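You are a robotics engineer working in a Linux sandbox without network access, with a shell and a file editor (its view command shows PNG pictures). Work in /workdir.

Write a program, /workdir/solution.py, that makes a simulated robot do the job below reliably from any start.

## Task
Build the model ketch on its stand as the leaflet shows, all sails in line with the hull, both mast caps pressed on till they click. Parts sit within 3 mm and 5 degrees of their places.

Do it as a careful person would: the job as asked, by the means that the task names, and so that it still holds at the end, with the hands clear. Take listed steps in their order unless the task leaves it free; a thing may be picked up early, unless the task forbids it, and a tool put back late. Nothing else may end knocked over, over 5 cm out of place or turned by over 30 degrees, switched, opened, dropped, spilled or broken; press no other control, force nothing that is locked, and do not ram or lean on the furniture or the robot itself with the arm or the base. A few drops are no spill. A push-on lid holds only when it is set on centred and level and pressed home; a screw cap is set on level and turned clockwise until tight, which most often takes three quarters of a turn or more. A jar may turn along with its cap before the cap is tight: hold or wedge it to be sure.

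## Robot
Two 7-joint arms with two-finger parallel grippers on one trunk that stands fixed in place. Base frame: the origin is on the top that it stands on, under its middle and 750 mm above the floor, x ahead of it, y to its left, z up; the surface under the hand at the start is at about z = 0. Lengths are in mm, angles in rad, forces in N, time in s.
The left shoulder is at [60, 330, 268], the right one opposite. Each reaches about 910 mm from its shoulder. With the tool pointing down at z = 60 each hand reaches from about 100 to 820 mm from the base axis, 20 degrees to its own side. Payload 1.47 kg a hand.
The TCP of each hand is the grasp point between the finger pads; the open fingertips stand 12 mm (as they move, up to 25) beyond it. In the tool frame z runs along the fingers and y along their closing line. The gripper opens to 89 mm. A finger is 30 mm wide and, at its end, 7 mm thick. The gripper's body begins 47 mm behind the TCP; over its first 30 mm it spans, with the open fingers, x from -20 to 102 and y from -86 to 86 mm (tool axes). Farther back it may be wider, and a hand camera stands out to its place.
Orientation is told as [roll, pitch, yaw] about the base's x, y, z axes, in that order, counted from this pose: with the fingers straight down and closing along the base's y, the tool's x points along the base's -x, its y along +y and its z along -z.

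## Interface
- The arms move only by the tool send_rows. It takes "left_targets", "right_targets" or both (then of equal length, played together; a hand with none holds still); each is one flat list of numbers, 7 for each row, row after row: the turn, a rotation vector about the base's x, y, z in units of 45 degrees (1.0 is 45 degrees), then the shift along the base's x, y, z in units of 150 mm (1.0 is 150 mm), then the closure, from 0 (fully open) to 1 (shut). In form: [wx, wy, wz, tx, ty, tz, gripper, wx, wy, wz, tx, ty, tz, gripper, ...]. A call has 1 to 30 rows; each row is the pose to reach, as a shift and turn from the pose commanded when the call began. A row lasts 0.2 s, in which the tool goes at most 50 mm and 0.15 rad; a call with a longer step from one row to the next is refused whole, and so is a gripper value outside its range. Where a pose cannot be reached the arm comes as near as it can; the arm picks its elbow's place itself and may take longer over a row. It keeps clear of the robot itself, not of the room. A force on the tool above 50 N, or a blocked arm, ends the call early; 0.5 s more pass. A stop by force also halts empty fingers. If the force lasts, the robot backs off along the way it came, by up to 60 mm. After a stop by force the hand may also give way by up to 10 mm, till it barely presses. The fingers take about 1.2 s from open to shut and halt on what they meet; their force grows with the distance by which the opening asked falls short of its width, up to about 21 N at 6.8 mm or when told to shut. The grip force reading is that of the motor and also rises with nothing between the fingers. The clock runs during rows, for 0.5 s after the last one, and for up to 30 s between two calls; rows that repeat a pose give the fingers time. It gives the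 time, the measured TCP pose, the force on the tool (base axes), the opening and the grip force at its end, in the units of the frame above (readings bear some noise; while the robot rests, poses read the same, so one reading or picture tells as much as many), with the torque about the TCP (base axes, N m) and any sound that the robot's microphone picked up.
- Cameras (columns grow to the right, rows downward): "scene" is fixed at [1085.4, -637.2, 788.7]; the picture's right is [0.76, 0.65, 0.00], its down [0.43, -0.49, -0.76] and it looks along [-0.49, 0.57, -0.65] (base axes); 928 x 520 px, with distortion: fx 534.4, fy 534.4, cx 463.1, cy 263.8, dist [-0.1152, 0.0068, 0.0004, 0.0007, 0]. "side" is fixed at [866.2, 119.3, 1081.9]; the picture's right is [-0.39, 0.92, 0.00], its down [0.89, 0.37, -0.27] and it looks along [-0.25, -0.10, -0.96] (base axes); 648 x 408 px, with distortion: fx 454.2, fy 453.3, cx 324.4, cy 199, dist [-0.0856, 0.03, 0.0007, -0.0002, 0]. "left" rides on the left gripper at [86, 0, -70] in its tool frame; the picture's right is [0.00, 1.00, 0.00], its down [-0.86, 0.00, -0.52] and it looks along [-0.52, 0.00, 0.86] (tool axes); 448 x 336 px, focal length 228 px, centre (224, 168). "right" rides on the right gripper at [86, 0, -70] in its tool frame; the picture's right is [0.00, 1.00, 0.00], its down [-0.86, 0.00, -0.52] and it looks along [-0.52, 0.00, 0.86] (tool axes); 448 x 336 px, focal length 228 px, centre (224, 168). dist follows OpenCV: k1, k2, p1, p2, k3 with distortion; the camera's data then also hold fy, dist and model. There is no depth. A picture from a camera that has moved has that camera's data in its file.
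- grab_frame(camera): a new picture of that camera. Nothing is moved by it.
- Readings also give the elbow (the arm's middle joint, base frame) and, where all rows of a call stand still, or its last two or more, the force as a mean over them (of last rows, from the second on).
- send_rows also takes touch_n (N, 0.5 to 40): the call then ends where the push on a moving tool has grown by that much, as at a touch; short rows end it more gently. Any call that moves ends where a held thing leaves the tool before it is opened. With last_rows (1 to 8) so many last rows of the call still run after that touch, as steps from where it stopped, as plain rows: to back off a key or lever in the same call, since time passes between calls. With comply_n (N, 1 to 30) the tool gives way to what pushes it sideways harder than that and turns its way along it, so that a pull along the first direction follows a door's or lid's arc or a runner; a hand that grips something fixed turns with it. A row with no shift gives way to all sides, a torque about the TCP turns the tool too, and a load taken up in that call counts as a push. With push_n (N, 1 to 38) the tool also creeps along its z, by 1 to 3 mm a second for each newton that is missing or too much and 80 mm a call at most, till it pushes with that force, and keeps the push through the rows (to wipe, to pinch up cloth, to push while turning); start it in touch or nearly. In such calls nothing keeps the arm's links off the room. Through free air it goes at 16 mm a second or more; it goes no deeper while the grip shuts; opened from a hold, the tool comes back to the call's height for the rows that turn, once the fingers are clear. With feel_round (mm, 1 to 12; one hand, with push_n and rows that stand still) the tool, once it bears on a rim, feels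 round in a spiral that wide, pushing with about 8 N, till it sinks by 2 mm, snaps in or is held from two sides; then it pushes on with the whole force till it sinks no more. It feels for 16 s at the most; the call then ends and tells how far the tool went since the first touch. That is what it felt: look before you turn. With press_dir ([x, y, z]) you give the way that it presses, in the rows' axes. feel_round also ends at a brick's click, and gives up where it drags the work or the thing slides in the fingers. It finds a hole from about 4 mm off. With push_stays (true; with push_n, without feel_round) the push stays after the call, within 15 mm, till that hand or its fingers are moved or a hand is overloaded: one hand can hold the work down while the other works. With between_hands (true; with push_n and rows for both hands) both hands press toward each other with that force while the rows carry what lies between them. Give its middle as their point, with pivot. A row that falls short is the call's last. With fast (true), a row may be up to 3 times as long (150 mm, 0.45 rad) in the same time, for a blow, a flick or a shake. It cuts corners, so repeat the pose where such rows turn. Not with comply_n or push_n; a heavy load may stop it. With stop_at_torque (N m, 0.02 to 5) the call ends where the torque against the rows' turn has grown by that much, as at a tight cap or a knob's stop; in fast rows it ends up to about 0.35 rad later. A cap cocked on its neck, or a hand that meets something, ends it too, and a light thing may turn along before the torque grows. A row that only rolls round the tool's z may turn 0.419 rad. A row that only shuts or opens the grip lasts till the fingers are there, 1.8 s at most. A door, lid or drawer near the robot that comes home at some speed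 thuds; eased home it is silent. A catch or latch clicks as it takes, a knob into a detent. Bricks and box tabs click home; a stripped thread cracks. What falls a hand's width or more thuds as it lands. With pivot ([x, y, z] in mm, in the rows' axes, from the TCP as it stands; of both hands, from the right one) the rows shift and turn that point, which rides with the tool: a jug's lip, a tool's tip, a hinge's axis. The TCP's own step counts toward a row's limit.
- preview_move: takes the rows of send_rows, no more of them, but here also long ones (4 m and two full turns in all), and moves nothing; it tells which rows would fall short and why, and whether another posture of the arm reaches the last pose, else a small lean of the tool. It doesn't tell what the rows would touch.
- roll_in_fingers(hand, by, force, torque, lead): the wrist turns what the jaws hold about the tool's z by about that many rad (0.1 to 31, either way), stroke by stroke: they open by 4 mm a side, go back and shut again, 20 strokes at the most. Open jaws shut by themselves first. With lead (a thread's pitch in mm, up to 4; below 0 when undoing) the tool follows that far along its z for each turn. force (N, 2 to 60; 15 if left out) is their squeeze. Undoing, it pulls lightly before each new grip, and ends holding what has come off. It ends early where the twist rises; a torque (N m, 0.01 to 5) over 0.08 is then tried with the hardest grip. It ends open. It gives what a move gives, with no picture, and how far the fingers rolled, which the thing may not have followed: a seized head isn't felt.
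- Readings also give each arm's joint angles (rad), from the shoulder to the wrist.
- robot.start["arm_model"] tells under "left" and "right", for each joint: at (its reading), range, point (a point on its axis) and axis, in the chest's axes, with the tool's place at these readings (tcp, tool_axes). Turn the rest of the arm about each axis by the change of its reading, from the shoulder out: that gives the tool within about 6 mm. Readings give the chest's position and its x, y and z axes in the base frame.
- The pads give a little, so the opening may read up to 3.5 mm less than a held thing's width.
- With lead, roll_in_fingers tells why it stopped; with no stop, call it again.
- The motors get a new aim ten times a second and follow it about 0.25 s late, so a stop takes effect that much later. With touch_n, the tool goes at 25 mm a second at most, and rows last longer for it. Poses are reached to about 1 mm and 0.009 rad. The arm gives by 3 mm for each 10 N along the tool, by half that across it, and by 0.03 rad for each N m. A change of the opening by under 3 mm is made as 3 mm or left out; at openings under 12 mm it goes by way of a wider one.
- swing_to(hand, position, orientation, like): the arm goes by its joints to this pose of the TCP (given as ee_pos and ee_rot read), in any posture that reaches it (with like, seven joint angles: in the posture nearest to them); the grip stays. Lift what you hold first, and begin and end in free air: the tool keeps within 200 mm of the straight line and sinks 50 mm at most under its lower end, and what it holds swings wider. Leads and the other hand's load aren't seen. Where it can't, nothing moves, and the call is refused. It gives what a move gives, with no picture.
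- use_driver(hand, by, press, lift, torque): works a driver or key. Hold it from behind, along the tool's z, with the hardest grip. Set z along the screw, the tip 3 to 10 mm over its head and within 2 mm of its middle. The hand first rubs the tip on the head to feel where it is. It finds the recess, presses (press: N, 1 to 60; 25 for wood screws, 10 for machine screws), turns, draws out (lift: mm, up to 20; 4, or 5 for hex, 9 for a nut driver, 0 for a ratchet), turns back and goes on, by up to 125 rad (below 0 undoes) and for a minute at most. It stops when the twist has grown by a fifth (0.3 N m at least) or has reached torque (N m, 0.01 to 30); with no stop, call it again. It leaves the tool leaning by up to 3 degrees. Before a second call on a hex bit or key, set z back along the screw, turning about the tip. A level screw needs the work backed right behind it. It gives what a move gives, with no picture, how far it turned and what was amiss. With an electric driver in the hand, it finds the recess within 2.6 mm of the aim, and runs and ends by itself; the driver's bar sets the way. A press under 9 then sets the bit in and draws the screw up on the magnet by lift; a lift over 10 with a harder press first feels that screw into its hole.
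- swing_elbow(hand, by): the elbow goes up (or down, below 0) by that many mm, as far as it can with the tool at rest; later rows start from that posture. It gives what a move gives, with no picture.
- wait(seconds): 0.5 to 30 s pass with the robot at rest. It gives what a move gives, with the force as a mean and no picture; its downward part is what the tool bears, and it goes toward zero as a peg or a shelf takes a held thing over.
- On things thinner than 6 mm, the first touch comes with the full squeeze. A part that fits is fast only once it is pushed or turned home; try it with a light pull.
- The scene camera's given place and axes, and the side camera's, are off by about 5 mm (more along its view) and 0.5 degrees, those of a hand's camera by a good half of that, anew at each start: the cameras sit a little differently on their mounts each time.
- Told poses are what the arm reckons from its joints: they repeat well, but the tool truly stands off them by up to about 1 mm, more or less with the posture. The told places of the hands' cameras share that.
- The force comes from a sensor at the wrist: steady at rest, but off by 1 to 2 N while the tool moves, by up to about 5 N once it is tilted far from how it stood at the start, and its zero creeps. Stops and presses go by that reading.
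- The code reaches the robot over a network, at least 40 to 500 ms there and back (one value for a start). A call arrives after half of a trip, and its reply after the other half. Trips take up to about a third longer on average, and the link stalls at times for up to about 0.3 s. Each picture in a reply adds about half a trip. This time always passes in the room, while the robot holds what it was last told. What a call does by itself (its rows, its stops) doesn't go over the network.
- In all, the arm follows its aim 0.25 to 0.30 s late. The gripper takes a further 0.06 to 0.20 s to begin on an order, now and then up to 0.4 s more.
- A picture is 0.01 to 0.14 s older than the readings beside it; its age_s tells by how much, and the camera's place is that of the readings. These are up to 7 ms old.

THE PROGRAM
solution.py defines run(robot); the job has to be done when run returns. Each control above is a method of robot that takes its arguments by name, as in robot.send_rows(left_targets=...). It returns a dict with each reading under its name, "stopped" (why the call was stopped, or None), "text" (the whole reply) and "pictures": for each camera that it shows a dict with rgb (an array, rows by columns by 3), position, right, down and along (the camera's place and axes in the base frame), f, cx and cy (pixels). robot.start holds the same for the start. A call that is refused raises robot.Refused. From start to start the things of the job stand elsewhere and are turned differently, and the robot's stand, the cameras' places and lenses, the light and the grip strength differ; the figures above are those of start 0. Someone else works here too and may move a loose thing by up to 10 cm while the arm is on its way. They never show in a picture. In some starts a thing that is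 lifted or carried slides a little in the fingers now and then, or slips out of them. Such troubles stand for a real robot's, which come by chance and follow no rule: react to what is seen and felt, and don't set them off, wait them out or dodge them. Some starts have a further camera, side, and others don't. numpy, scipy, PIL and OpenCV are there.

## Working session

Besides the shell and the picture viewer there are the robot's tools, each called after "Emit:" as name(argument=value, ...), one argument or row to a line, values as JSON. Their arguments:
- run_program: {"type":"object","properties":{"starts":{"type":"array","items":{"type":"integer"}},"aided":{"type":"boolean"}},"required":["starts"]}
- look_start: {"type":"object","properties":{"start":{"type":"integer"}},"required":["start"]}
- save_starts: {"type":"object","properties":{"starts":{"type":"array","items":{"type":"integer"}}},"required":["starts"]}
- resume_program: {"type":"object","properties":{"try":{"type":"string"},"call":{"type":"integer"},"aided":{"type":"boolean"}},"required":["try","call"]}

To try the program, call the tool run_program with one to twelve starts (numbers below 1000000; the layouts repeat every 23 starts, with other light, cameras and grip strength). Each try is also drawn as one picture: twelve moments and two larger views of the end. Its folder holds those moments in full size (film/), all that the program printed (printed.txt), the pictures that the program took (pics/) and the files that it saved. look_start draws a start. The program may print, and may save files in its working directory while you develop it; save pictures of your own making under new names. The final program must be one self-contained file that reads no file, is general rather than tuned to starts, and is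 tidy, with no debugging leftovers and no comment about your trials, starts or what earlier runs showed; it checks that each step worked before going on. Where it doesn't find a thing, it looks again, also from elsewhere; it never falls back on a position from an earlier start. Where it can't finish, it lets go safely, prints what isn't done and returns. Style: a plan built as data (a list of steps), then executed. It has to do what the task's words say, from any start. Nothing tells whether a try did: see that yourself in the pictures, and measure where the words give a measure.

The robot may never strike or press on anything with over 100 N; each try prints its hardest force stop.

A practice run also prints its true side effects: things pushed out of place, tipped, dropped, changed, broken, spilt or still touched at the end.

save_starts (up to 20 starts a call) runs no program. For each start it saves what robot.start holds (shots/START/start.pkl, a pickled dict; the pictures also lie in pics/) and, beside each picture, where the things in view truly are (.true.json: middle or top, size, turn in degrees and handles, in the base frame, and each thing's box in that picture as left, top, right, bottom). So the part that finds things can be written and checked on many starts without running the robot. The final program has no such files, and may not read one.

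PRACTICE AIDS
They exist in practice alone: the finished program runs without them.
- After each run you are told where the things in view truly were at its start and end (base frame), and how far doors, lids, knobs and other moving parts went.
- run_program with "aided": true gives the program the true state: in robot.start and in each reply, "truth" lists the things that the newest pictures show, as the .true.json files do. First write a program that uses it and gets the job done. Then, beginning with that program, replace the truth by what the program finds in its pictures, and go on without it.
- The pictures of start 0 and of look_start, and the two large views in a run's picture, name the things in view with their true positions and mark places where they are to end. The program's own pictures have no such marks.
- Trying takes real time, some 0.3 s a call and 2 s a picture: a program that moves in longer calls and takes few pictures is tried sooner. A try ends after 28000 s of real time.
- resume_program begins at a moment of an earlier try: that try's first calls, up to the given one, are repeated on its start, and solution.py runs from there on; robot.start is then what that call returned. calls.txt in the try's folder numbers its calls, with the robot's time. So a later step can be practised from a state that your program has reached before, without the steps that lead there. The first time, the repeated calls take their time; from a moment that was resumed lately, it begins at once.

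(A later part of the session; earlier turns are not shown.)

```bash
cd /workdir/dev; cat p6_plan.py
```

```text
# ---------------------------------------------------------------- planning

def ground(tray, points):
    """The height of the board or the table under points."""
    on_board = (np.abs(apply(inv(tray), points) - BOARD.middle)[..., :2] < BOARD.size[:2] / 2).all(-1)
    return tray[2, 3] - BOARD_HEIGHT * ~on_board


@cache
def hand_corners(opening):
    return np.concatenate([PALM.corners] + [apply(pose, FINGER_BULK.corners) for pose in finger_poses(opening)])


class Room:
    """What stands in the way: the skins of bodies, the board, the table and the wall beside it."""

    def __init__(self, tray, bodies):
        self.tray = tray
        rim = apply(tray, np.concatenate([np.linspace(a, b, 280) for a, b in zip(BOARD.corners[4:], BOARD.corners[[5, 6, 7, 4]])]))
        points = np.concatenate([rim] + [apply(body.pose, body.shape.skin[0]) for body in bodies])
        self.points = points[np.argsort(points[:, 2])]
        tall = self.points[self.points[:, 2] > 60]
        self.tall = tall[np.sort(np.unique((tall // 10) @ (1, 1e3, 1e6), return_index=True)[1])]

    def near(self, corners):
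        low, high = corners.min(0) - FAR, corners.max(0) + FAR
        points = self.points[np.searchsorted(self.points[:, 2], low[2]):]
        points = points[(points[:, 0] > low[0]) & (points[:, 0] < high[0])]
        return points[(points[:, 1] > low[1]) & (points[:, 1] < high[1]) & (points[:, 2] < high[2])]

    def bounds(self, corners):
        return min((corners[:, 2] - ground(self.tray, corners)).min(), WALL - (corners[:, 1] - self.tray[1, 3]).max())

    def clearance(self, pose, shape):
        corners = apply(pose, shape.corners)
        return min(self.bounds(corners), shape.distance(apply(inv(pose), self.near(corners))))

    def hand_clearance(self, tool, opening):
        corners = apply(tool, hand_corners(opening))
        return min(self.bounds(corners), hand_distance(apply(inv(tool), self.near(corners)), opening))

    def arm_clearance(self, shoulder, tools):
        posture = Posture(shoulder, tools)
        crook = posture.elbow + 15 * EZ  # the links meet on the outside of the joint
        upper = posture.elbow - shoulder
        bulge = shoulder + 42 * np.sign(shoulder[1]) * unit(np.cross(upper, EZ))  # the shoulder's housing, on the inner side
        links = ((np.broadcast_to(shoulder, crook.shape), crook, 52), (bulge + 0.2 * upper, bulge + 0.4 * upper, 48), (crook, posture.wrist, 52),
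                 (posture.wrist - 38 * posture.axle, posture.wrist + 38 * posture.axle, 42), (posture.wrist, posture.hub, 42))
        return min(self.line_clearance(a, b, radius) for starts, ends, radius in links for a, b in zip(starts, ends))

    def line_clearance(self, a, b, radius):
        """How near tall things come to a rod between two points."""
        points = self.tall[np.searchsorted(self.tall[:, 2], min(a[2], b[2]) - radius - FAR):] - a
        along = (points @ (b - a) / ((b - a) @ (b - a))).clip(0, 1)
        return np.linalg.norm(points - along[:, None] * (b - a), axis=1).min(initial=FAR + radius) - radius


def hand_distance(points, opening):
    """How near points, given in the tool's frame, come to the hand. The palm is given a wider berth."""
    folded = points[np.abs(points[:, 0]) < 18 + FAR]
    folded[:, 1] = np.abs(folded[:, 1])
    least = FINGER_BULK.distance(folded - (0, opening / 2, finger_tip(opening)))
    return least if least < 0 else min(least, PALM.distance(points) - 2)


def leg(shoulder, start, end, wind):
    """Poses on a straight line, with the last joint turning evenly so that it never passes its stop."""
    winds = Posture(shoulder, np.array([start, end])).wind
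    winds[0] += 360 * np.round((wind - winds[0]) / 360)
    lean = align(start[:3, 2], end[:3, 2])
    count = int(max(gap(start, end)[0] / 18, abs(winds[1] - winds[0]) / 3.5, gap(start, end)[1] / 3.5)) + 1
    shares = np.arange(1, count + 1) / count
    poses = np.array([turn(rotvec(lean) * s) @ start for s in shares])
    poses[:, :3, 3] = start[:3, 3] + (end[:3, 3] - start[:3, 3]) * shares[:, None]
    rolls = winds[0] + (winds[1] - winds[0]) * shares - Posture(shoulder, poses).wind
    return [pose @ turn(EZ, roll) for pose, roll in zip(poses, rolls)], winds[1]


class NoWay(Setback):
    """No free way leads to a pose."""


def route(arm, goal, room):
    """A free way for the hand and what it holds, as a list of legs."""
    def clearance(pose):
        load = room.clearance(pose @ arm.held.pose, arm.held.shape) if arm.held else FAR
        return min(load, room.hand_clearance(pose, arm.opening))

    def raised(pose, height):
        pose = shift(z=max(0, height - pose[2, 3])) @ pose
        inward = unit((arm.shoulder - pose[:3, 3]) * (1, 1, 0))
        for _ in range(15):
            if Posture(arm.shoulder, pose).span < 632:
                break
            pose = shift(*10 * inward) @ pose
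        return pose

    def detours():
        """Stops on the way, with the room to keep: straight up and over at first, then also backing out and round."""
        yield [], 15
        for margin, height in itertools.product((15, 9), range(int(min(arm.pose[2, 3], goal[2, 3])) + 40, 520, 40)):
            yield [raised(arm.pose, height), raised(goal, height)], margin
        dice = np.random.default_rng(0)
        for _ in range(200):
            height, aside = dice.uniform(200, 480), dice.normal(0, 60, (2, 3)) * (1, 1, 0)
            outs = [pose @ shift(z=-dice.choice((0, 40, 80))) for pose in (arm.pose, goal)]
            yield [outs[0], *[raised(shift(*move) @ pose, height) for move, pose in zip(aside, outs)], outs[1]], 9

    ends = [(arm.pose, clearance(arm.pose)), (goal, max(1, clearance(goal)))]
    links = min(5, room.arm_clearance(arm.shoulder, np.array([arm.pose, goal]))) - 1
    for vias, margin in detours():
        legs, last, wind = [], arm.pose, arm.wind
        for stop in [*vias, goal]:
            if max(gap(last, stop)) > 0.01 or stop is goal:
                poses, wind = leg(arm.shoulder, last, stop, wind)
                legs.append(poses)
                last = stop
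        poses = np.concatenate(legs)
        if not Posture(arm.shoulder, poses[2:]).possible(8).all() or room.arm_clearance(arm.shoulder, poses[::2]) < links:
            continue
        if all(clearance(pose) >= min(margin, *(c - 1 + 0.2 * max(0, gap(pose, end)[0] - 50) for end, c in ends)) for pose in poses):
            return legs
    raise NoWay("no free way")


def stack(function, values):
    return np.array([function(value) for value in values])


@cache
def likes_of(kind):
    """The turns that leave a part the same."""
    return stack(lambda k: turn(EZ, 360 * k / kind.symmetry), range(kind.symmetry))


def mismatch(kind, a, b):
    """The degrees by which two poses of a part differ, apart from turns that leave it the same."""
    return angle(a[:3, 2], b[:3, 2]) if kind.symmetry == ROUND else min(gap(a, b @ like)[1] for like in likes_of(kind))


BITES = list(itertools.product((16, 12, 9, 7, 5.5, 4, 3, 2.3), (0, -5, 5, -10, 10, -12.5, 12.5)))  # how deep, and how far off the pads' middle


@cache
def grasps_of(kind):
    """Every way to hold a part: the tool's pose in the part's frame, the pinch and a cost."""
    found = []
    for pinch in kind.pinches:
        frame = shift(*pinch.point) @ align(EY, pinch.across) @ TOOL_DOWN
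        for flip, lean, skew in itertools.product((0, 180), np.arange(-180, 180, 7.5), pinch.skews):
            turned = frame @ turn(EZ, flip) @ turn(EY, lean) @ turn(EX, skew)
            for bite, offset in BITES:
                depth = bite + pinch.width / 2 * abs(np.sin(np.radians(skew)))
                cost = pinch.cost + abs(skew) / 3 + (offset / 8) ** 2 + (max(0, 13 - bite) / 5) ** 2 + 3 * (abs(offset) > 10) + 3 * (bite < 3)
                found.append((turned @ shift(offset, 0, depth - finger_tip(pinch.width)), pinch, cost))
    poses, pinches, costs = zip(*found)
    return np.array(poses), pinches, np.array(costs)


@cache
def skews_of(kind):
    """For each grasp of a part, the sine of the angle by which the jaws sit askew."""
    grasps, pinches, _ = grasps_of(kind)
    return np.linalg.norm(np.cross(grasps[:, :3, 1], [pinch.across for pinch in pinches]), axis=1).round(3)


@cache
def makeshifts_of(kind):
    return np.array([isinstance(pinch, Makeshift) for pinch in grasps_of(kind)[1]])


@cache
def fits_hand(kind, g):
    """Whether only the pads touch a part in one of its grasps, nothing on the way there, and it does not blind the camera."""
    grasps, pinches, _ = grasps_of(kind)
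    points = apply(inv(grasps[g]), kind.shape.skin[0])
    if np.linalg.norm(points - LENS, axis=1).min() < 38:
        return False
    return all(hand_distance(points + back * EZ, pinches[g].width + 6 + 20 * skews_of(kind)[g]) >= 1 for back in (0, 30))


def close_to(grasps, g, distance):
    """The grasps that differ from one only in their bite, and by less than a distance."""
    alike = g - g % len(BITES) + np.arange(len(BITES))
    return alike[np.linalg.norm((grasps[alike] - grasps[g])[:, :3, 3], axis=1) < distance]


def turned_alike(poses, other):
    """Which poses are turned by less than about 22 degrees from another."""
    return (poses[:, :3, :3] * other[:3, :3]).sum((1, 2)) > 2.85


def tightness(clearance):
    return (np.maximum(0, 6 - clearance) / 3.3) ** 2


class Station:
    """One end of a transfer: what it costs an arm to hold a part at a pose, with each grasp and each like turn.

    travel: the shift that takes the part out of that place. spares: how much wider than the part the jaws may open, and the cost.
    """

    def __init__(self, arm, room, part, pose, travel, spares):
        kind, shunned = part.kind, part.misses if spares is TAKING else ()
        self.arm, self.room, self.kind, self.pose, self.travel, self.spares = arm, room, kind, pose, travel, spares
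        self.grasps, pinches, _ = grasps_of(kind)
        self.widths = widths = np.array([pinch.width for pinch in pinches])
        self.turns = likes_of(kind)
        if kind.symmetry == ROUND:
            self.turns = turn(EZ * np.arctan2(pose[2, 1], pose[2, 0])) @ self.turns
        self.costs = np.full((len(widths), len(self.turns)), np.inf)
        self.openings, self.advances = {}, np.zeros(self.costs.shape, np.float32)
        tips = np.stack([np.c_[np.full(len(widths), x), y * widths / 2, finger_tip(widths)] for x in (-15.5, 15.5) for y in (-1, 1)], 1)
        for k, like in enumerate(self.turns):
            tools = pose @ like @ self.grasps
            tilt = np.degrees(np.arccos(-tools[:, 2, 2].clip(-1, 1)))
            good = np.flatnonzero(tilt < (93 if part.tumbled else 70))
            corners = tips[good] @ tools[good, :3, :3].transpose(0, 2, 1) + tools[good, None, :3, 3]
            height = (corners[..., 2] - ground(room.tray, corners)).min(1)
            self.advances[good, k] = tightness(height)
            good = good[(height >= 0.5) & ((tools[good, 2, :3] @ PALM.corners.T).min(1) + tools[good, 2, 3] > 0)]
            drawn = tools[good]
            drawn[:, :3, 3] += travel
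            strain = np.maximum(Posture(arm.shoulder, tools[good]).strain, Posture(arm.shoulder, drawn).strain)
            self.costs[good, k] = strain + (tilt[good] / 35) ** 2 + self.advances[good, k] + 5 * makeshifts_of(kind)[good] * (not part.tumbled)
            for other in shunned:
                self.costs[:, k] += 4 * turned_alike(tools, other)

    def examine(self, g, k):
        """Adds to a cost what it lacks for want of room. Tells whether that was still to do."""
        if (g, k) in self.openings:
            return False
        tool, width = self.pose @ self.turns[k] @ self.grasps[g], self.widths[g]
        backs = [tool @ shift(z=-back) for back in (0, 15, 35, BACK_OFF)]
        draws = [shift(*self.travel * s) @ tool for s in np.linspace(0, 1, int(np.linalg.norm(self.travel) / 20) + 2)[1:]]
        draws.append(shift(z=10) @ draws[-1])
        extra, room, self.openings[g, k] = np.inf, -np.inf, None
        for spare, cost in self.spares:
            opening, least = min(FULL_OPENING, max(14, width + spare)), FAR
            for pose, jaws in [(tool, width), *[(p, opening) for p in backs], *[(p, width) for p in draws]]:
                least = min(least, self.room.hand_clearance(pose, jaws))
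                if least < 0.5:
                    break
            room, cost = max(room, least), cost + tightness(least)
            if least >= 0.5 and cost < extra:
                extra, self.openings[g, k] = cost, opening
        if extra < np.inf:
            poses = np.array(backs + draws)
            room = self.room.arm_clearance(self.arm.shoulder, poses)
            extra += ((FAR - room) / 15) ** 2 if room > 0 and Posture(self.arm.shoulder, poses).possible(3).all() else np.inf
            camera = draws[-1] @ self.arm.mount.pose
            extra += 2 * (self.room.line_clearance(camera[:3, 3], apply(camera, 70 * EZ), 12) < 0)
        self.costs[g, k] += max(0, extra - self.advances[g, k])
        self.costs[close_to(self.grasps, g, -room), k] = np.inf  # what stops one grasp also stops those close to it
        return True


WALL = 740.0
EASY, HARD = 17, 45  # the costs up to which a transfer is made at once, or at all
TAKING, LEAVING = ((18, 0), (9, 1)), ((9, 0),)


@dataclass(eq=False)
class Transfer:
    """How one arm takes a part from where it is to where it is to go."""
    arm: Arm
    pinch: Pinch
    grasp: np.ndarray  # the tool in the part's frame
    first: np.ndarray  # the like pose of the part that is taken as its own, from its present one
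    last: np.ndarray  # the like pose that it is brought to, from the goal
    opening: float
    cost: float


def drawing(kind, pose, distance):
    """The shift that takes a part at a pose out of its seat."""
    return -pose[:3, :3] @ kind.way * distance


def plan_transfer(takes, leaves, limit):
    """About the cheapest way to bring a part from one place to another, given as a station for each arm; None if all cost too much."""
    best = None
    for take, leave in zip(takes, leaves):
        grasps, pinches, costs = grasps_of(take.kind)
        totals = costs + take.costs.min(1) + leave.costs.min(1)
        while totals.min() < limit:
            g = totals.argmin()
            i, j = take.costs[g].argmin(), leave.costs[g].argmin()
            if costs[g] + take.costs[g, i] + leave.costs[g, j] <= totals[g]:
                if not fits_hand(take.kind, g):
                    totals[g] = np.inf
                    continue
                take.examine(g, i)
                if np.isfinite(take.costs[g, i]):
                    leave.examine(g, j)
                total = costs[g] + take.costs[g, i] + leave.costs[g, j]
                if total < limit:
                    best = Transfer(take.arm, pinches[g], grasps[g], take.turns[i], leave.turns[j], take.openings[g, i], total)
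                    limit = 0.9 * total - 0.2
            totals[g] = costs[g] + take.costs[g].min() + leave.costs[g].min()
    return best


def hand_bodies(tool, opening):
    return [Body(tool, PALM)] + [Body(tool @ pose, FINGER_BULK) for pose in finger_poses(opening)]


def hand_gap(one, other):
    """How near a hand comes to another one that holds the part, on its way to its own grasp or from it."""
    points = np.concatenate([apply(inv(one.grasp) @ body.pose, body.shape.skin[0]) for body in hand_bodies(other.grasp, other.pinch.width)])
    return min(hand_distance(points + back * EZ, opening)
               for back, opening in ((0, one.opening), (0, one.pinch.width), (20, one.opening), (45, one.opening)))


def choices(arm, kind, station=None, giver=None):
    """The grasps that serve at a station, or else in free air, and beside a giving hand: the cheapest first, no two alike."""
    grasps, pinches, costs = grasps_of(kind)
    extras = station.costs if station else np.zeros((len(costs), 1))
    totals = np.where(skews_of(kind) > 0, np.inf, costs + extras.min(1))
    if giver:
        totals[grasps[:, :3, 2] @ giver.grasp[:3, 2] > 0.5] = np.inf
    while totals.min() < HARD:
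        g = totals.argmin()
        k = extras[g].argmin()
        hand = Transfer(arm, pinches[g], grasps[g], np.eye(4), np.eye(4), max(14, pinches[g].width + 9), totals[g])
        if costs[g] + extras[g, k] > totals[g]:
            totals[g] = costs[g] + extras[g, k]
        elif not fits_hand(kind, g):
            totals[g] = np.inf
        elif giver and (lack := 6 - min(hand_gap(hand, giver), hand_gap(giver, hand))) > 0:
            totals[close_to(grasps, g, lack + 3)] = np.inf
        elif not (station and station.examine(g, k)):
            yield replace(hand, first=station.turns[k], last=station.turns[k], opening=station.openings[g, k]) if station else hand
            totals[turned_alike(grasps, grasps[g]) & (np.linalg.norm((grasps - grasps[g])[:, :3, 3], axis=1) < 14)] = np.inf


MEETINGS = np.array([shift(x, 0, z) @ turn(EZ, yaw) @ turn(EX, roll) @ turn(EY, pitch) for x, z, yaw, roll, pitch in
                     itertools.product((380, 460), (380, 450), (-20, 0, 20), (-20, 0, 20), range(0, 360, 15))])


def meeting_of(giver, taker, shape, room):
    """The pose of a part at which one hand best takes it from the other, and the cost; None if that cannot be done."""
    left, right = sorted((giver, taker), key=lambda hand: hand.arm.side)
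    poses = MEETINGS @ align((right.grasp - left.grasp)[:3, 2], EY) @ shift(*-(left.grasp + right.grasp)[:3, 3] / 2)
    costs = 0
    for hand in (left, right):
        tools = poses @ hand.grasp
        costs += np.maximum(*(Posture(hand.arm.shoulder, tools @ shift(z=-back)).strain for back in (0, BACK_OFF))) + 2 * (1 + tools[:, 2, 2])
    for k in np.argsort(costs)[:40]:
        tools = [poses[k] @ hand.grasp for hand in (left, right)]
        if costs[k] < 20 and min(room.clearance(poses[k], shape), *(room.hand_clearance(tool, FULL_OPENING) for tool in tools)) > 17:
            return poses[k], costs[k]
    return None


def plan_relay(takes, leaves):
    """A cheap way to pass a part from hand to hand, once or else twice, on its way between two places.

    Gives each hand's transfer and the poses at which the hands meet; None if there is no way.
    """
    kind, room = takes[0].kind, takes[0].room

    def onward(hands, poses, cost, passes):
        station = next(leave for leave in leaves if leave.arm is not hands[-1].arm)
        for taker in itertools.islice(choices(station.arm, kind, None if passes > 1 else station, hands[-1]), 8 * passes):
            meeting = meeting_of(hands[-1], taker, kind.shape, room)
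            if meeting:
                relay = [*hands, taker], [*poses, meeting[0]], cost + taker.cost + meeting[1]
                yield from onward(*relay, passes - 1) if passes > 1 else [relay]

    firsts = sorted((hand for take in takes for hand in itertools.islice(choices(take.arm, kind, take), 6)), key=lambda hand: hand.cost)
    for passes in (1, 2):
        found = [relay for hand in firsts[:12 // passes ** 2] for relay in itertools.islice(onward([hand], [], hand.cost, passes), 3)]
        if found:
            return min(found, key=operator.itemgetter(2))[:2]
    return None


def viewpoints(arm, target, distance, earlier):
    """Tool poses that aim the camera at a point, with their costs; directions taken earlier are shunned."""
    aims = list(itertools.product(range(0, 360, 30), (-15, 0, 15, 30, 45), (1, 1.3, 1.7, 2.2)))
    poses = stack(lambda aim: turn(EZ, aim[0]) @ turn(EY, aim[1]) @ TOOL_DOWN, aims)
    cameras, scales = poses @ arm.mount.pose, np.array(aims)[:, 2]
    poses[:, :3, 3] = target - cameras[:, :3, 2] * distance * scales[:, None] - cameras[:, :3, 3]
    posture = Posture(arm.shoulder, poses)
    costs = posture.strain + 4 * (scales - 1) + np.abs(posture.wind - arm.wind) / 150 + 3 * (1 + cameras[:, 2, 2])
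    costs += np.linalg.norm(poses[:, :3, 3] - arm.pose[:3, 3], axis=1) / 300
    for eye in earlier:
        costs += 6 * (1 - np.degrees(np.arccos((cameras[:, :3, 2] @ unit(target - eye)).clip(-1, 1))) / 45).clip(0)
    return poses, costs
```

```bash
cd /workdir/dev; cat p7_find.py
```

```text
# ---------------------------------------------------------------- finding things

HOP = 7.0  # from how high a small part may be let go, if the fingers are in the way when it is turned over


def find_tray(view):
    tray = Body(None, TRAY)
    seeds = [shift(x, y, BOARD_HEIGHT) @ turn(EZ, a)
             for x in range(400, 701, 100) for y in range(-250, 251, 100) for a in range(70, 111, 2)]
    best = [pose for _, pose in sweep(tray, [view], (), seeds, (50, 50, 0), 1.7)[:4]]
    score = seek(tray, [view], (), best, (8, 8, 0), (5, 5, 0.5, 0.2, 0.2, 1), 4)
    note(f"tray {score:.2f} {tray.pose[:3, 3].round(1)}")
    return tray.pose


def find_leaflet(views, tray):
    leaflet = Body(None, LEAFLET)
    seeds = [tray @ shift(x, y, -BOARD_HEIGHT) @ turn(EZ, a)
             for x in (-100, 0, 100) for y in (150, 250) for a in range(-114, -65, 2)]
    best = [pose for _, pose in sweep(leaflet, views, (), seeds, (50, 50, 0), 1.4)[:4]]
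    score = seek(leaflet, views, (), best, (8, 8, 0), (5, 5, 0.5, 0.2, 0.2, 1), 4)
    note(f"leaflet {score:.2f} {leaflet.pose[:3, 3].round(1)}")
    return leaflet.pose


@cache
def rests_of(kind, tumbled):
    """The directions in a part's frame that may point down when it lies on a flat top. Untumbled, only round ones lie on their sides."""
    if kind.rests:
        return kind.rests
    corners = kind.shape.corners - kind.shape.centroid
    faces = ConvexHull(corners).equations
    likes = likes_of(kind)[:, :3, :3]
    rocked = unit(circle(0, 0, 7, 1, 12))
    found = []
    for *down, depth in faces[np.argsort(-faces[:, 3])]:
        steady = (apply(align(EZ, down), rocked) @ corners.T).max(1).min() > -depth
        if steady and depth > 2.5 * faces[:, 3].max() and all((likes @ down @ other).max() < 0.9 for other in found):
            found.append(np.array(down))
    return [rest for rest in found if tumbled or rest[2] < -0.99 or kind.symmetry == ROUND and rest[2] < 0.9]


def levelled(kind, pose):
    """The pose nearest to a given one in which a part can lie on a flat top."""
    downs = [(pose @ like)[:3, :3] @ rest for rest in rests_of(kind, True) for like in likes_of(kind)]
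    return about(apply(pose, kind.shape.middle), align(min(downs, key=lambda down: down[2]), -EZ)) @ pose


def lowered(shape, pose, level):
    return shift(z=level - apply(pose, shape.corners)[:, 2].min()) @ pose


def leaning(tray, shape, pose):
    """The poses in which a thing that lies level near the board's edge might lean on that edge instead."""
    middle = apply(pose, shape.middle)
    local = apply(inv(tray), middle) - BOARD.middle
    beyond = np.abs(local[:2]) - BOARD.size[:2] / 2
    out = tray[:3, beyond.argmax()] * np.sign(local[beyond.argmax()])
    if not -8 < beyond.max() < ((middle - apply(pose, shape.corners)) @ out).max() + 6:
        return []
    return [lowered(shape, about(middle, turn(np.cross(EZ, out), a)) @ pose, tray[2, 3] - BOARD_HEIGHT) for a in range(0, 50, 7)]


def recognise(part, views, blockers, tray, poses, reach):
    """Fits a loose part where it lies best, about one of the level poses. Gives its agreement."""
    levels = np.unique(ground(tray, apply(poses[0], part.shape.middle) + circle(0, 0, 0, reach + 6)))
    flat = [lowered(part.shape, pose, level) for pose in poses for level in levels]
    tilted = [other for pose in poses for other in leaning(tray, part.shape, pose)]
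    found = [(seek(part, views, blockers, flat, (reach, reach, 0), (3, 3, 0.5, 0.7, 0.7, 4)), part.pose)]
    if tilted:
        found.append((seek(part, views, blockers, tilted, (reach, reach, 0), (3, 3, 1, 4, 4, 4)) - 0.03, part.pose))
    if len(views) > 1:
        found.append((seek(part, views, blockers, [max(found, key=first)[1]], (3, 3, 6), (3, 3, 3, 6, 6, 4)) - 0.07, part.pose))
    score, part.pose = max(found, key=first)
    return score


def spun(part, pose, degrees):
    return [about(apply(pose, part.shape.middle), turn(EZ, a)) @ pose for a in degrees]


def strangeness(kind, pose, tints):
    """How much tints speak against a part that lies like this, on the scale of agreements."""
    under = np.clip(0.5 - pose[2, 2], 0, 1)
    tint = (1 - under, under) @ kind.tints
    spread = np.array([0.25, 0.05, 0.09]) + np.abs(tint) * (0, 0.15, 0.1) + np.ptp(kind.tints, axis=0) * under * (1.1 - under)
    return 0.03 * (((tints - tint) / spread) ** 2).sum(-1).clip(max=20)


def tint_of(body, views, blockers):
    """The mean tint of the pixels in which a body should show."""
    seen = [np.zeros((1, 3))]
    for view in views:
        points = apply(view.place(body), body.shape.skin[0])
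        hidden = obscured(np.zeros(3), points, [*blockers, *fingers_of(view)], view.place)
        v, u = np.nonzero(view.cover([body]))
        nearest = cKDTree(view.pixels(points)).query(np.c_[u, v])[1]
        seen.append(view.tints()[v, u][~hidden[nearest]])
    return np.concatenate(seen).mean(0)


class Chart:
    """The table as views show it from above, less what known bodies cover."""

    def __init__(self, views, known, centre, reach, pitch):
        self.spots = apply(centre, grid((*reach, 0), pitch)).reshape(2 * int(reach[1] / pitch) + 1, -1, 3)
        self.axes, self.pitch = centre[:3, :2], pitch
        self.layers = [(view, view.tints(), 1 - cv2.dilate(view.cover([*known, *fingers_of(view)]), np.ones((5, 5)))) for view in views]
        self.levels = {}

    def level(self, z):
        """The grain and the tints at a height."""
        if z not in self.levels:
            spots, total, weight = self.spots * (1, 1, 0) + EZ * z, 0, 0.02
            for view, tints, free in self.layers:
                pixels, rays = view.project(spots), view.pose[:3, 3] - spots
                steepness = unit(rays)[..., 2] ** 8 * (300 / rays[..., 2]) ** 2
                share = np.float32(view.sample(pixels, free) * view.inside(pixels) * steepness)[..., None]
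                grain = cv2.GaussianBlur(grain_of(view.sample(pixels)), (0, 0), 0.8)
                total, weight = total + np.dstack([grain, view.sample(pixels, tints)]) * share, weight + share
            self.levels[z] = cv2.split(total / weight)
        return self.levels[z]

    def match(self, kind, pose):
        """How well the chart shows a part that lies like this, for each spot under its middle."""
        shape, half = kind.shape, int(kind.shape.radius / self.pitch) + 2
        middle = apply(pose, shape.middle)

        def pixels(points):
            return (apply(pose, points) - middle) @ self.axes / self.pitch + half

        index = shape.outline(apply(inv(pose), middle + 400 * EZ))
        tangents = shape.tangents[index] @ pose[:3, :3].T @ self.axes
        lengths = np.linalg.norm(tangents, axis=1) * shape.lengths[index]
        if lengths.sum() < 20:
            return np.full(self.spots.shape[:2], -np.inf)
        edges = np.zeros((2 * half + 1, 2 * half + 1, 2), np.float32)
        np.add.at(edges, tuple(pixels(shape.points[index]).round().astype(int).T[::-1]),
                  -grain_across(unit(tangents)) * lengths[:, None] / (lengths.sum() + 20))
        face = paint(np.zeros(edges.shape[:2], np.float32), [pixels(solid.corners) for solid in shape.solids])
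        layers = self.level(4 * round(np.average(apply(pose, shape.points[index])[:, 2], weights=lengths) / 4))
        found = [cv2.filter2D(layer, -1, kernel, borderType=cv2.BORDER_CONSTANT)
                 for layer, kernel in zip(layers, [*cv2.split(edges), *[face / face.sum()] * 3])]
        return found[0] + found[1] - 0.5 * strangeness(kind, pose, np.dstack(found[2:]))

    def guesses(self, kind, rests, levels, count):
        """The likeliest poses of a part that lies at one of the levels."""
        shape = kind.shape
        poses = [lowered(shape, pose, level) for level in levels
                 for pose in postures(kind, np.zeros(3), rests, min(20, 130 * self.pitch / shape.radius))]
        best, which = np.full(self.spots.shape[:2], -np.inf), np.zeros(self.spots.shape[:2], int)
        for k, pose in enumerate(poses):
            scores = self.match(kind, pose)
            which[scores > best] = k
            best = np.maximum(best, scores)
        peaks = np.argwhere(best == cv2.dilate(best, np.ones((11, 11))))
        peaks = peaks[np.argsort(-best[tuple(peaks.T)])[:count]]
        return [(best[v, u], shift(*(self.spots[v, u] - apply(poses[which[v, u]], shape.middle))[:2]) @ poses[which[v, u]]) for v, u in peaks]


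class Stain:
    """For each pixel of a view, how much it has a shape's colours rather than that of the ground: from -1 to 1."""

    def __init__(self, view, shape, known):
        self.view, self.colours = view, shape.facets[2]
        self.free = 1 - cv2.dilate(view.cover([*known, *fingers_of(view)]), np.ones((3, 3)))
        weights = np.float32((0.4, 1, 1))
        tints, board = view.tints().clip((0, -9, -9)) * weights, view.cover([Body(view.tray, BOARD)]) > 0
        table = np.median(tints[~board & (self.free > 0)], 0) if self.free[~board].any() else 0
        strange, self.layers = np.linalg.norm(tints - table * ~board[..., None], axis=2), {}
        for colour in set(self.colours):
            unlike = np.min([np.linalg.norm(tints - HUES[name] * weights, axis=2) for name in colour.split(" and ")], 0)
            self.layers[colour] = np.float32((strange - unlike) / (strange + unlike + 0.05) * self.free)

    def at(self, points):
        """The values at the shape's facets, which are given in the camera's frame, one row for each pose."""
        pixels = self.view.pixels(points)
        values = np.zeros(pixels.shape[:2], np.float32)
        for colour, layer in self.layers.items():
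            values[:, self.colours == colour] = self.view.sample(pixels[:, self.colours == colour], layer)
        return values * self.view.inside(pixels)

    def anywhere(self, points):
        """The values for any of the colours, at points given in the base frame."""
        pixels = self.view.project(points)
        return self.view.sample(pixels, np.max(list(self.layers.values()), 0)) * self.view.inside(pixels)


def colouring(part, views, known):
    """How much a part shows in its own colours where it is believed to be, from -1 to 1."""
    points, normals, _ = part.shape.facets
    total, weight = 0, 1
    for view in views:
        place = view.place(part)
        spots = apply(place, points)
        facing = -dot(normals @ place[:3, :3].T, unit(spots))[:, 0].clip(max=0) * view.inside(view.pixels(spots))
        total, weight = total + Stain(view, part.shape, known).at(spots[None])[0] @ facing, weight + facing.sum()
    return total / weight


class Swarm:
    """Finds a part that may lean at any angle: many poses close in on the pixels that have its colours and edges."""

    def __init__(self, shape, views, known, tray):
        self.shape, self.tray, self.dice = shape, tray, np.random.default_rng()
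        self.stains = [Stain(view, shape, known) for view in views]

    def scores(self, turns, middles, blur):
        shape, total = self.shape, 0
        spots, normals = (np.float32(values) for values in (shape.facets[0] - shape.centroid, shape.facets[1]))
        edges = np.arange(0, len(shape.points), 1 + len(shape.points) // 150)
        points, tangents, sides = (np.float32(values[edges]) for values in (shape.points - shape.centroid, shape.tangents, shape.normals))
        for stain in self.stains:
            view = stain.view
            axes = np.float32(turns.transpose(0, 2, 1) @ view.pose[:3, :3])
            places = np.float32(apply(inv(view.pose), middles))[:, None]
            eyes = np.float32(unit(-places @ axes.transpose(0, 2, 1))[:, 0])
            total += 2 * (stain.at(spots @ axes + places) * (eyes @ normals.T).clip(0)).mean(1)
            front, back = (eyes @ sides[:, k].T > 0 for k in (0, 1))
            pixels = view.pixels(points @ axes + places)
            along = view.pixels((points + tangents) @ axes + places) - pixels
            du, dv = along[..., 0], along[..., 1]
            lengths = np.hypot(du, dv) + 1e-6
            shown = ((front != back) | front & shape.sharp[edges]) * view.inside(pixels)
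            grain = view.sample(pixels, view.grain(blur))
            support = (grain[..., 0] * (dv * dv - du * du) - grain[..., 1] * 2 * du * dv) / lengths
            total += 0.5 * (support * shown * view.sample(pixels, stain.free)).sum(1) / ((lengths * shown).sum(1) + 5)
        low = (turns[:, 2] @ spots.T).min(1) + middles[:, 2] - ground(self.tray, middles)
        return total / len(self.stains) - 0.02 * (-3 - low).clip(0) - 0.002 * (low - 10).clip(0)

    def settle(self, middles):
        """The best pose that a swarm finds, starting with the part's centroid at the given points."""
        turns = Rotation.random(len(middles), self.dice).as_matrix()
        for step, blur, count in ((1, 3, 1200), (0.6, 3, 700), (0.35, 2, 400), (0.2, 1.5, 200), (0.1, 1.0, 100)):
            scores = self.scores(turns, middles, blur)
            for _ in range(10):
                sizes = step * self.dice.uniform(0.2, 1, (len(middles), 1))
                other_turns = Rotation.from_rotvec(self.dice.normal(0, 0.45, middles.shape) * sizes).as_matrix() @ turns
                other_middles = middles + self.dice.normal(0, 0.12 * self.shape.radius + 2, middles.shape) * sizes
                axes = unit(self.dice.normal(0, self.shape.size, middles[::5].shape))  # some try it the other way round
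                other_turns[::5], other_middles[::5] = turns[::5] @ Rotation.from_rotvec(np.pi * axes).as_matrix(), middles[::5]
                others = self.scores(other_turns, other_middles, blur)
                better = others > scores
                turns[better], middles[better], scores[better] = other_turns[better], other_middles[better], others[better]
                best = np.argsort(-scores)[np.arange(count) % int(0.7 * count)]
                turns, middles, scores = turns[best], middles[best], scores[best]
        return shift(*middles[0]) @ turn(Rotation.from_matrix(turns[0]).as_rotvec()) @ shift(*-self.shape.centroid)

    def guesses(self, centre, reach, count):
        """Poses with the part's centroid in a box round a centre. Each is begun away from where the earlier ones ended."""
        spots = apply(centre, self.dice.uniform(-1, 1, (200, 300, 3)) * reach)
        votes = sum(stain.anywhere(spots) for stain in self.stains).ravel()
        spots = spots.reshape(-1, 3)
        votes[spots[:, 2] < ground(self.tray, spots)] = -np.inf
        for _ in range(count):
            pose = self.settle(self.dice.choice(spots[np.argsort(-votes)[:600]], 2000))
            votes -= 0.2 * len(self.stains) * (np.linalg.norm(spots - apply(pose, self.shape.centroid), axis=1) < 0.5 * self.shape.radius)
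            yield pose


def likeness(part, views, blockers):
    """How much the views speak for a part's being where it is believed to be.

    Its tint counts fully only if it stands loose. A loose one is also doubted if most of it would be hidden,
    and a fallen one if it would have the colour of the ground.
    """
    loose = part.support == "ground"
    doubt = strangeness(part.kind, part.pose, tint_of(part, views, blockers)) * (1 if loose and not part.tumbled else 0.4)
    if loose and part.tumbled:
        doubt += 0.6 * max(0, -0.1 - colouring(part, views, blockers))
    shown, whole = (sum(view.support(part, STILL, hiding, 0)[1] for view in views) for hiding in (blockers, ()))
    return agreement([(view, part) for view in views], blockers)[0] * (min(1, shown / (0.75 * whole + 1)) if loose else 1) - doubt


def postures(kind, middle, rests, step):
    """The ways in which a part may lie with its middle at a point."""
    return [shift(*middle) @ turn(EZ, a) @ align(rest, -EZ) @ shift(*-kind.shape.middle) for rest in rests
            for a in np.arange(0, 360 / kind.symmetry if abs(rest[2]) > 0.99 else 360, step)]


def candidates(kind, tumbled, views, known, tray, centre, reach):
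    """The places round a centre where a part of a kind may lie, with their likenesses, the best first."""
    part, rests, large, found = Part(None, kind.shape, kind=kind, tumbled=tumbled), rests_of(kind, tumbled), kind.large, []
    chart = Chart(views, known, centre, reach, 3.5 if large else 2)
    for _, guess in chart.guesses(kind, rests, np.unique(ground(tray, chart.spots)), 4 if large else 6):
        middle = apply(guess, kind.shape.middle)
        showing = sorted((view for view in views if view.shows(middle[None])[0]), key=lambda view: view.remoteness(middle))[:4]
        if showing:
            poses = spun(part, guess, (-2, 0, 2, 178, 180, 182)) if large else postures(kind, middle, rests, 20)
            recognise(part, showing, known, tray, poses, 14 if large else 9)
            found.append((likeness(part, showing, known), part.pose))
    if tumbled and large:
        for part.pose in Swarm(kind.shape, views, known, tray).guesses(shift(z=40) @ centre, (*reach, 60), 4):
            seek(part, views, known, [part.pose], (4, 4, 4), PROPPED)
            found.append((likeness(part, views, known) - 0.07, part.pose))
    return sorted(found, key=first, reverse=True)


def lead_of_best(part, believed, views, blockers, tray):
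    """Fits a loose part near a pose. Tells by how much that fit is better than one the other way round."""
    kind = part.kind
    if kind.large:
        poses = spun(part, levelled(kind, believed), range(-6, 7, 2))
    else:
        poses = postures(kind, apply(believed, kind.shape.middle), rests_of(kind, part.tumbled), 12)
    best = recognise(part, views, blockers, tray, poses, 7), part.pose
    axes = (EZ, *part.pose[:3, :2].T) if part.tumbled and not kind.rests else (EZ,)
    turned = [levelled(kind, about(apply(best[1], kind.shape.middle), turn(axis, 180)) @ best[1]) for axis in axes]
    turned = [pose for pose in turned if mismatch(kind, pose, best[1]) > 90]
    rival = (recognise(part, views, blockers, tray, turned, 5), part.pose) if turned else (0, None)
    found = sorted([best, rival], key=first, reverse=True)
    if part.tumbled and (kind.large or found[0][0] < kind.sure):
        poses = [believed, *Swarm(kind.shape, views, blockers, tray).guesses(believed @ shift(*part.shape.centroid), 10 + 0.4 * part.shape.radius, 2)]
        score = seek(part, views, blockers, poses, (4, 4, 4), PROPPED) - 0.07
        note(f"    propped {score:.2f}")
        if score > found[0][0]:
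            found.insert(0, (score + 0.04, part.pose))
    part.pose = found[0][1]
    note(f"    lead {best[0]:.2f} {rival[0]:.2f}")
    return found[0][0] - found[1][0]


def free_places(part, rest, tray, bodies, shoulders):
    """Poses in which a part could be set down on one of its sides, on the board or before it; roomy and near ones first."""
    kind, shape, ranked, dice, room = part.kind, part.shape, [], np.random.default_rng(), Room(tray, bodies)
    things = cKDTree(room.points[:, :2])
    spots = apply(tray, grid((470, 286, 0), 26) + (15, 96, 0))
    spots = spots[(spots[:, 0] > 280) & ((np.abs(apply(inv(tray), spots)[:, :2]) > (280, 0)).all(1) | (ground(tray, spots) > 1))]
    spots[:, 2] = ground(tray, spots)
    distances = np.linalg.norm((spots[:, None] - shoulders)[..., :2], axis=2)
    reach = (np.abs(distances.min(1) - 430) / 80) ** 2 + np.linalg.norm(spots - middle_of(part), axis=1) / 250
    reach += ((140 - cKDTree(room.tall[:, :2]).query(spots[:, :2])[0]).clip(0) / 50) ** 2 * (not kind.large)
    for pose in postures(kind, np.zeros(3), [rest], 30):
        pose = lowered(shape, turn(EZ, heading(tray)) @ pose, 0)
        shadow = np.unique(np.round(apply(pose, shape.skin[0])[:, :2] / 10), axis=0) * 10
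        gaps = things.query(spots[:, None, :2] + shadow, distance_upper_bound=50)[0].min(1)
        costs = np.where(gaps > 16, reach + ((50 - gaps).clip(0) / 15) ** 2, np.inf)
        for _ in range(5):
            k = costs.argmin()
            ranked.append((costs[k] + dice.uniform(0, 2) * part.tumbled, shift(*spots[k]) @ pose))
            costs[np.linalg.norm(spots - spots[k], axis=1) < 120] = np.inf
    return [pose for cost, pose in sorted(ranked, key=first)[:36] if cost < np.inf]


def slides(part, tray, bodies, shoulders):
    """Shifts by which a part could be pushed along the ground, those to roomy places first."""
    points = Room(tray, bodies).points
    skin, ranked, dice = apply(part.pose, part.shape.skin[0]), [], np.random.default_rng()
    things = cKDTree(points[points[:, 2] > skin[:, 2].min() + 2, :2])
    walls = cKDTree(points[points[:, 2] > skin[:, 2].min() + 2])
    for way in unit(circle(0, 0, 0, 1, 16)):
        least = min(3, walls.query(skin)[0].min()) - 0.5
        for distance in range(3, 130, 3):
            moved = skin + way * distance
            middle = moved.mean(0)
            if walls.query(moved, distance_upper_bound=5)[0].min() < least or middle[0] > max(skin[:, 0].mean(), tray[0, 3] + 200):
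                break
            if distance % 30 == 0:
                gaps = things.query(moved[:, :2], distance_upper_bound=70)[0].clip(max=70)
                reach = np.linalg.norm((middle - shoulders)[:, :2], axis=1).min()
                cost = ((reach - 450) / 60) ** 2 + 5 * (np.ptp(ground(tray, moved)) > 0) + distance / 20 - gaps.min() / 2 - gaps.mean() / 3
                ranked.append((cost + dice.normal(0, 2), way * distance))
    return [move for _, move in sorted(ranked, key=first)[:30]]


def tiptoe(turned):
    """A pose of the shut hand that has its fingertips over the origin, and their lowest corner level with it."""
    pose = turned @ TOOL_DOWN @ shift(z=-finger_tip(0))
    return shift(z=-apply(pose, rectangle(-15.5, 15.5, -7, 7, finger_tip(0)))[:, 2].min()) @ pose


def foot_of(part):
    return apply(part.pose, part.shape.centroid) * (1, 1, 0) + EZ * apply(part.pose, part.shape.corners)[:, 2].min()


def straddles(part):
    """Poses of the hand in which its fingers would shut on a part anyhow, with their costs."""
    corners, poses, costs = apply(part.pose, part.shape.corners), [], []
    for yaw, lean in itertools.product(range(0, 360, 15), (0, -20, 20, -40, 40)):
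        upright = shift(*foot_of(part)) @ tiptoe(turn(EZ, yaw) @ turn(EY, lean))
        for height, aside in itertools.product((1, 4, 12), (0, -6, 6, -10, 10, -12, 12)):
            pose = shift(*aside * unit(upright[:3, 0] * (1, 1, 0)) + EZ * height) @ upright
            off, _, depth = apply(inv(pose) @ part.pose, part.shape.centroid) - finger_tip(0) * EZ
            if depth < -2 and abs(off) < 13:
                poses.append(pose)
                costs.append((lean / 25) ** 2 + (off / 7) ** 2 + max(0, depth + 8) + np.ptp(corners @ pose[:3, 1]) / 4)
    return np.reshape(poses, (-1, 4, 4)), np.random.default_rng().normal(costs, 0.5)


def pushes(part, way):
    """Poses of the shut hand from which its fingertips would push a part along a way, with their costs."""
    skin, poses, costs = apply(part.pose, part.shape.skin[0]) - foot_of(part), [], []
    line, frame = skin[np.abs(skin @ np.cross(EZ, way)) < 10], turn(EZ * np.arctan2(way[1], way[0]))
    for tilt, toward, yaw in itertools.product((0, 25, 45, 65), range(0, 360, 45), range(0, 360, 90)):
        pose = shift(*foot_of(part)) @ tiptoe(frame @ turn(apply(turn(EZ, toward), EX), tilt) @ turn(EZ, yaw))
        for height, back in itertools.product((1, 4, 12), (11, 20, 30)):
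            met = line[line[:, 2] > 1.3 * height + 1.2]
            if len(met) and (tilt or not toward):
                poses.append(shift(*way * ((met @ way).min() - back) + EZ * height) @ pose)
                costs.append((tilt / 30) ** 2 + 2 * (yaw % 180 == 0) + back / 10 + abs(height - 4) / 4)
    return np.reshape(poses, (-1, 4, 4)), np.random.default_rng().normal(costs, 0.5)


def toppling(part, pose):
    """A pose just above a given one from which a part falls into that. It leans toward the way the part lies now."""
    axis = np.cross(pose[:3, :3] @ part.pose[2, :3], EZ)
    leans = [about(apply(pose, part.shape.centroid), turn(axis, a)) @ pose for a in range(0, 60, 3)]
    lows = np.array([apply(lean, part.shape.corners)[:, 2].min() for lean in leans])
    return lowered(part.shape, leans[int(0.6 * lows.argmin())], lows[0] + HOP)
```

```bash
cd /workdir/dev; cat p1_core.py; grep -n "note(" p[1-4]_*.py
```

```text
"""Builds the model ketch on its stand, step by step as the leaflet shows."""
import itertools
import operator
from contextlib import suppress
from dataclasses import dataclass, field, replace
from functools import cache, cached_property

import cv2
import numpy as np
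from scipy.spatial import ConvexHull, cKDTree
from scipy.spatial.transform import Rotation

# ---------------------------------------------------------------- frames (mm, 4 x 4 poses)

EX, EY, EZ = np.eye(3)
TOOL_DOWN = np.diag([-1.0, 1.0, -1.0, 1.0])
FAR = 20.0  # clearances are not told apart beyond this


def unit(v):
    v = np.asarray(v, float)
    return v / np.maximum(np.linalg.norm(v, axis=-1, keepdims=True), 1e-12)


def shift(x=0.0, y=0.0, z=0.0):
    pose = np.eye(4)
    pose[:3, 3] = x, y, z
    return pose


def turn(axis, degrees=None):
    """A turn about an axis; without degrees, the axis is a rotation vector in rad."""
    vector = np.asarray(axis, float) if degrees is None else unit(axis) * np.radians(degrees)
    pose = np.eye(4)
    pose[:3, :3] = cv2.Rodrigues(vector)[0]
    return pose


def twist(d):
    """The pose for a shift (mm) and a rotation vector (degrees)."""
    return shift(*d[:3]) @ turn(np.radians(d[3:6]))


def inv(pose):
    out = np.eye(4)
    out[:3, :3] = pose[:3, :3].T
    out[:3, 3] = -pose[:3, :3].T @ pose[:3, 3]
    return out


def apply(pose, points):
    return np.asarray(points, float) @ pose[:3, :3].T + pose[:3, 3]


def rotvec(pose):
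    return Rotation.from_matrix(pose[:3, :3]).as_rotvec()


def gap(a, b):
    """How far two poses are apart: mm and degrees."""
    return np.linalg.norm(a[:3, 3] - b[:3, 3]), np.degrees(np.linalg.norm(rotvec(inv(a) @ b)))


def angle(u, v):
    return np.degrees(np.arccos(np.clip(unit(u) @ unit(v), -1, 1)))


def between(a, b, s):
    pose = turn(rotvec(b @ inv(a)) * s) @ a
    pose[:3, 3] = a[:3, 3] + (b[:3, 3] - a[:3, 3]) * s
    return pose


def align(u, v):
    """The least turn that takes direction u to direction v."""
    axis = np.cross(unit(u), unit(v))
    if np.linalg.norm(axis) < 1e-6:
        axis = np.cross(u, EX if abs(unit(u)[0]) < 0.9 else EY)
    return turn(axis, angle(u, v))


def about(point, rotation):
    return shift(*point) @ rotation @ shift(*-np.asarray(point, float))


def heading(pose):
    return np.degrees(np.arctan2(pose[1, 0], pose[0, 0]))


def flat(pose, z):
    """A pose made level, at a height."""
    return shift(*pose[:2, 3], z) @ turn(EZ, heading(pose))


# ---------------------------------------------------------------- shapes

class Solid:
    """A convex body lofted through rings of corners. A flat one (one ring) is a mere outline."""

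    def __init__(self, rings, colour=None, drawn=True, creased=True):
        rings = np.asarray(rings, float)
        self.colour, self.drawn = colour, drawn
        self.corners = rings.reshape(-1, 3)
        count, size = rings.shape[:2]
        ring, step = np.arange(size), (np.arange(size) + 1) % size
        ends = [unit(np.cross(r - r.mean(0), r[step] - r.mean(0)).sum(0)) for r in (rings[0], rings[-1])]
        if count == 1:
            self.planes = None
            self.edges = np.c_[ring, step]
            self.normals = np.tile(ends[0], (size, 2, 1))
            self.sharp = np.ones(size, bool)
            return
        hand = np.sign(ends[0] @ (rings[-1].mean(0) - rings[0].mean(0)))
        sides = hand * unit(np.cross(rings[1:, step] - rings[:-1], rings[1:] - rings[:-1, step]))
        bands = np.concatenate([np.tile(-hand * ends[0], (1, size, 1)), sides, np.tile(hand * ends[1], (1, size, 1))])
        edges = [np.c_[ring, step] + k * size for k in range(count)]
        normals = [np.stack([bands[k], bands[k + 1]], 1) for k in range(count)]
        edges += [np.c_[ring, ring + size] + k * size for k in range(count - 1)]
        normals += [np.stack([sides[k], sides[k, ring - 1]], 1) for k in range(count - 1)]
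        self.edges, self.normals = np.concatenate(edges), np.concatenate(normals)
        self.sharp = creased & ((self.normals[:, 0] * self.normals[:, 1]).sum(1) < 0.6)
        self.planes = np.unique(ConvexHull(self.corners).equations.round(4), axis=0)
        self.middle = (self.corners.min(0) + self.corners.max(0)) / 2
        self.radius = np.linalg.norm(self.corners - self.middle, axis=1).max()

    def depth(self, points):
        """How far points lie inside (below 0: at least so far outside)."""
        return -(points @ self.planes[:, :3].T + self.planes[:, 3]).max(1)

    def hides(self, eye, points, slack):
        """Which of the points this body hides from the eye."""
        rays = points - eye
        along = np.clip(rays @ (self.middle - eye) / (rays * rays).sum(1), 0, 1)
        near = np.flatnonzero(np.linalg.norm(eye + rays * along[:, None] - self.middle, axis=1) < self.radius + 3)
        hidden = np.zeros(len(points), bool)
        if len(near):
            rate = rays[near] @ self.planes[:, :3].T
            rate[rate == 0] = 1e-9
            cut = -(self.planes[:, :3] @ eye + self.planes[:, 3] + slack) / rate
            enter = np.where(rate < 0, cut, 0).max(1)
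            hidden[near] = enter < np.where(rate > 0, cut, 1).min(1).clip(max=1)
        return hidden


def rectangle(x0, x1, y0, y1, z):
    return [(x0, y0, z), (x1, y0, z), (x1, y1, z), (x0, y1, z)]


def circle(x, y, z, radius, corners=20):
    a = np.linspace(0, 2 * np.pi, corners, endpoint=False)
    radius = radius * 2 / (1 + np.cos(np.pi / corners))
    return np.c_[x + radius * np.cos(a), y + radius * np.sin(a), np.full(corners, z)]


def box(x0, x1, half, z0, z1, colour, y=0.0, **more):
    return Solid([rectangle(x0, x1, y - half, y + half, z) for z in (z0, z1)], colour, **more)


def lathe(x, profile, colour, y=0.0, pose=np.eye(4), **more):
    """A round body from pairs of height and radius."""
    return Solid([apply(pose, circle(x, y, z, r)) for z, r in profile], colour, **more)


def plate(outline, half, colour, **more):
    """A plate in the plane y = 0 from pairs of x and z."""
    return Solid([[(x, y, z) for x, z in outline] for y in (-half, half)], colour, **more)


def mark(outline):
    return Solid([outline])


class Shape:
    """A rigid thing made of solids, with sample points on its edges and on its skin."""

    def __init__(self, *solids, spacing=2.0):
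        self.solids, self.spacing = [s for s in solids if s.planes is not None], spacing
        self.planes = np.concatenate([s.planes for s in self.solids])
        self.first_planes = np.cumsum([0] + [len(s.planes) for s in self.solids[:-1]])
        self.corners = np.concatenate([s.corners for s in solids])
        low, high = self.corners.min(0), self.corners.max(0)
        self.middle, self.size = (low + high) / 2, high - low
        self.radius = np.linalg.norm(self.corners - self.middle, axis=1).max()
        starts = np.cumsum([0] + [len(s.corners) for s in solids])
        drawn = [(s, start) for s, start in zip(solids, starts) if s.drawn]
        edges = np.concatenate([s.edges + start for s, start in drawn])
        spans = self.corners[edges[:, 1]] - self.corners[edges[:, 0]]
        lengths = np.linalg.norm(spans, axis=1)
        counts = np.where(lengths > 0.3, np.maximum(1, np.round(lengths / spacing)), 0).astype(int)
        owner = np.repeat(np.arange(len(edges)), counts)
        self.ends = edges[owner]
        self.share = np.concatenate([(np.arange(n) + 0.5) / max(n, 1) for n in counts])[:, None]
        self.points = self.corners[self.ends[:, 0]] + spans[owner] * self.share
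        self.tangents = unit(spans)[owner]
        self.lengths = (lengths / np.maximum(counts, 1))[owner]
        self.normals = np.concatenate([s.normals for s, _ in drawn])[owner]
        self.sharp = np.concatenate([s.sharp for s, _ in drawn])[owner]

    @cached_property
    def centroid(self):
        cones = [(s.corners[ConvexHull(s.corners).simplices], s.middle) for s in self.solids]
        return np.average(np.concatenate([(bases.sum(1) + tip) / 4 for bases, tip in cones]), 0,
                          np.concatenate([np.abs(np.linalg.det(bases - tip)) for bases, tip in cones]))

    @cached_property
    def skin(self):
        """Points all over the surface, and the solid that each belongs to."""
        pitch, points, owners = 1.5 * self.spacing, [], []
        for k, solid in enumerate(self.solids):
            found = [solid.corners]
            for triangle in solid.corners[ConvexHull(solid.corners).simplices]:
                n = int(np.ptp(triangle, axis=0).max() / pitch * 1.5) + 1
                i, j = np.triu_indices(n + 1)
                found.append(np.c_[i, j - i, n - j] @ triangle / n)
            found = np.concatenate(found)
            found = found[np.unique(np.floor(found / pitch), axis=0, return_index=True)[1]]
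            points.append(found)
            owners.append(np.full(len(found), k))
        return np.concatenate(points), np.concatenate(owners)

    @cached_property
    def facets(self):
        """Points strewn evenly over the surface, with the normal and the colour at each."""
        hulls, dice = [ConvexHull(solid.corners) for solid in self.solids], np.random.default_rng(0)
        triangles = np.concatenate([hull.points[hull.simplices] for hull in hulls])
        areas = np.linalg.norm(np.cross(triangles[:, 1] - triangles[:, 0], triangles[:, 2] - triangles[:, 0]), axis=1)
        chosen = np.searchsorted(np.cumsum(areas), (np.arange(160) + 0.5) / 160 * areas.sum())
        points = (triangles[chosen] * dice.dirichlet((1, 1, 1), 160)[..., None]).sum(1)
        colours = np.repeat([solid.colour for solid in self.solids], [len(hull.simplices) for hull in hulls])
        return points, np.concatenate([hull.equations[:, :3] for hull in hulls])[chosen], colours[chosen]

    def distance(self, points):
        """How near the nearest of the points comes to the shape (below 0: inside)."""
        points = points[(np.abs(points - self.middle) < self.size / 2 + FAR).all(1)]
        if not len(points):
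            return FAR
        heights = self.planes[:, :3] @ points.T + self.planes[:, 3:]
        return min(FAR, np.maximum.reduceat(heights, self.first_planes).min())

    def hides(self, eye, points, slack):
        hidden = np.zeros(len(points), bool)
        for solid in self.solids:
            rest = np.flatnonzero(~hidden)
            hidden[rest] = solid.hides(eye, points[rest], slack)
        return hidden

    def outline(self, eye):
        """The edge samples that an eye at this place (in the shape's frame) sees."""
        facing = np.einsum("nij,nj->ni", self.normals, eye - self.points) > 0
        index = np.flatnonzero((facing[:, 0] != facing[:, 1]) | (self.sharp & facing[:, 0]))
        return index[~self.hides(eye, self.points[index], 0.12)]
```

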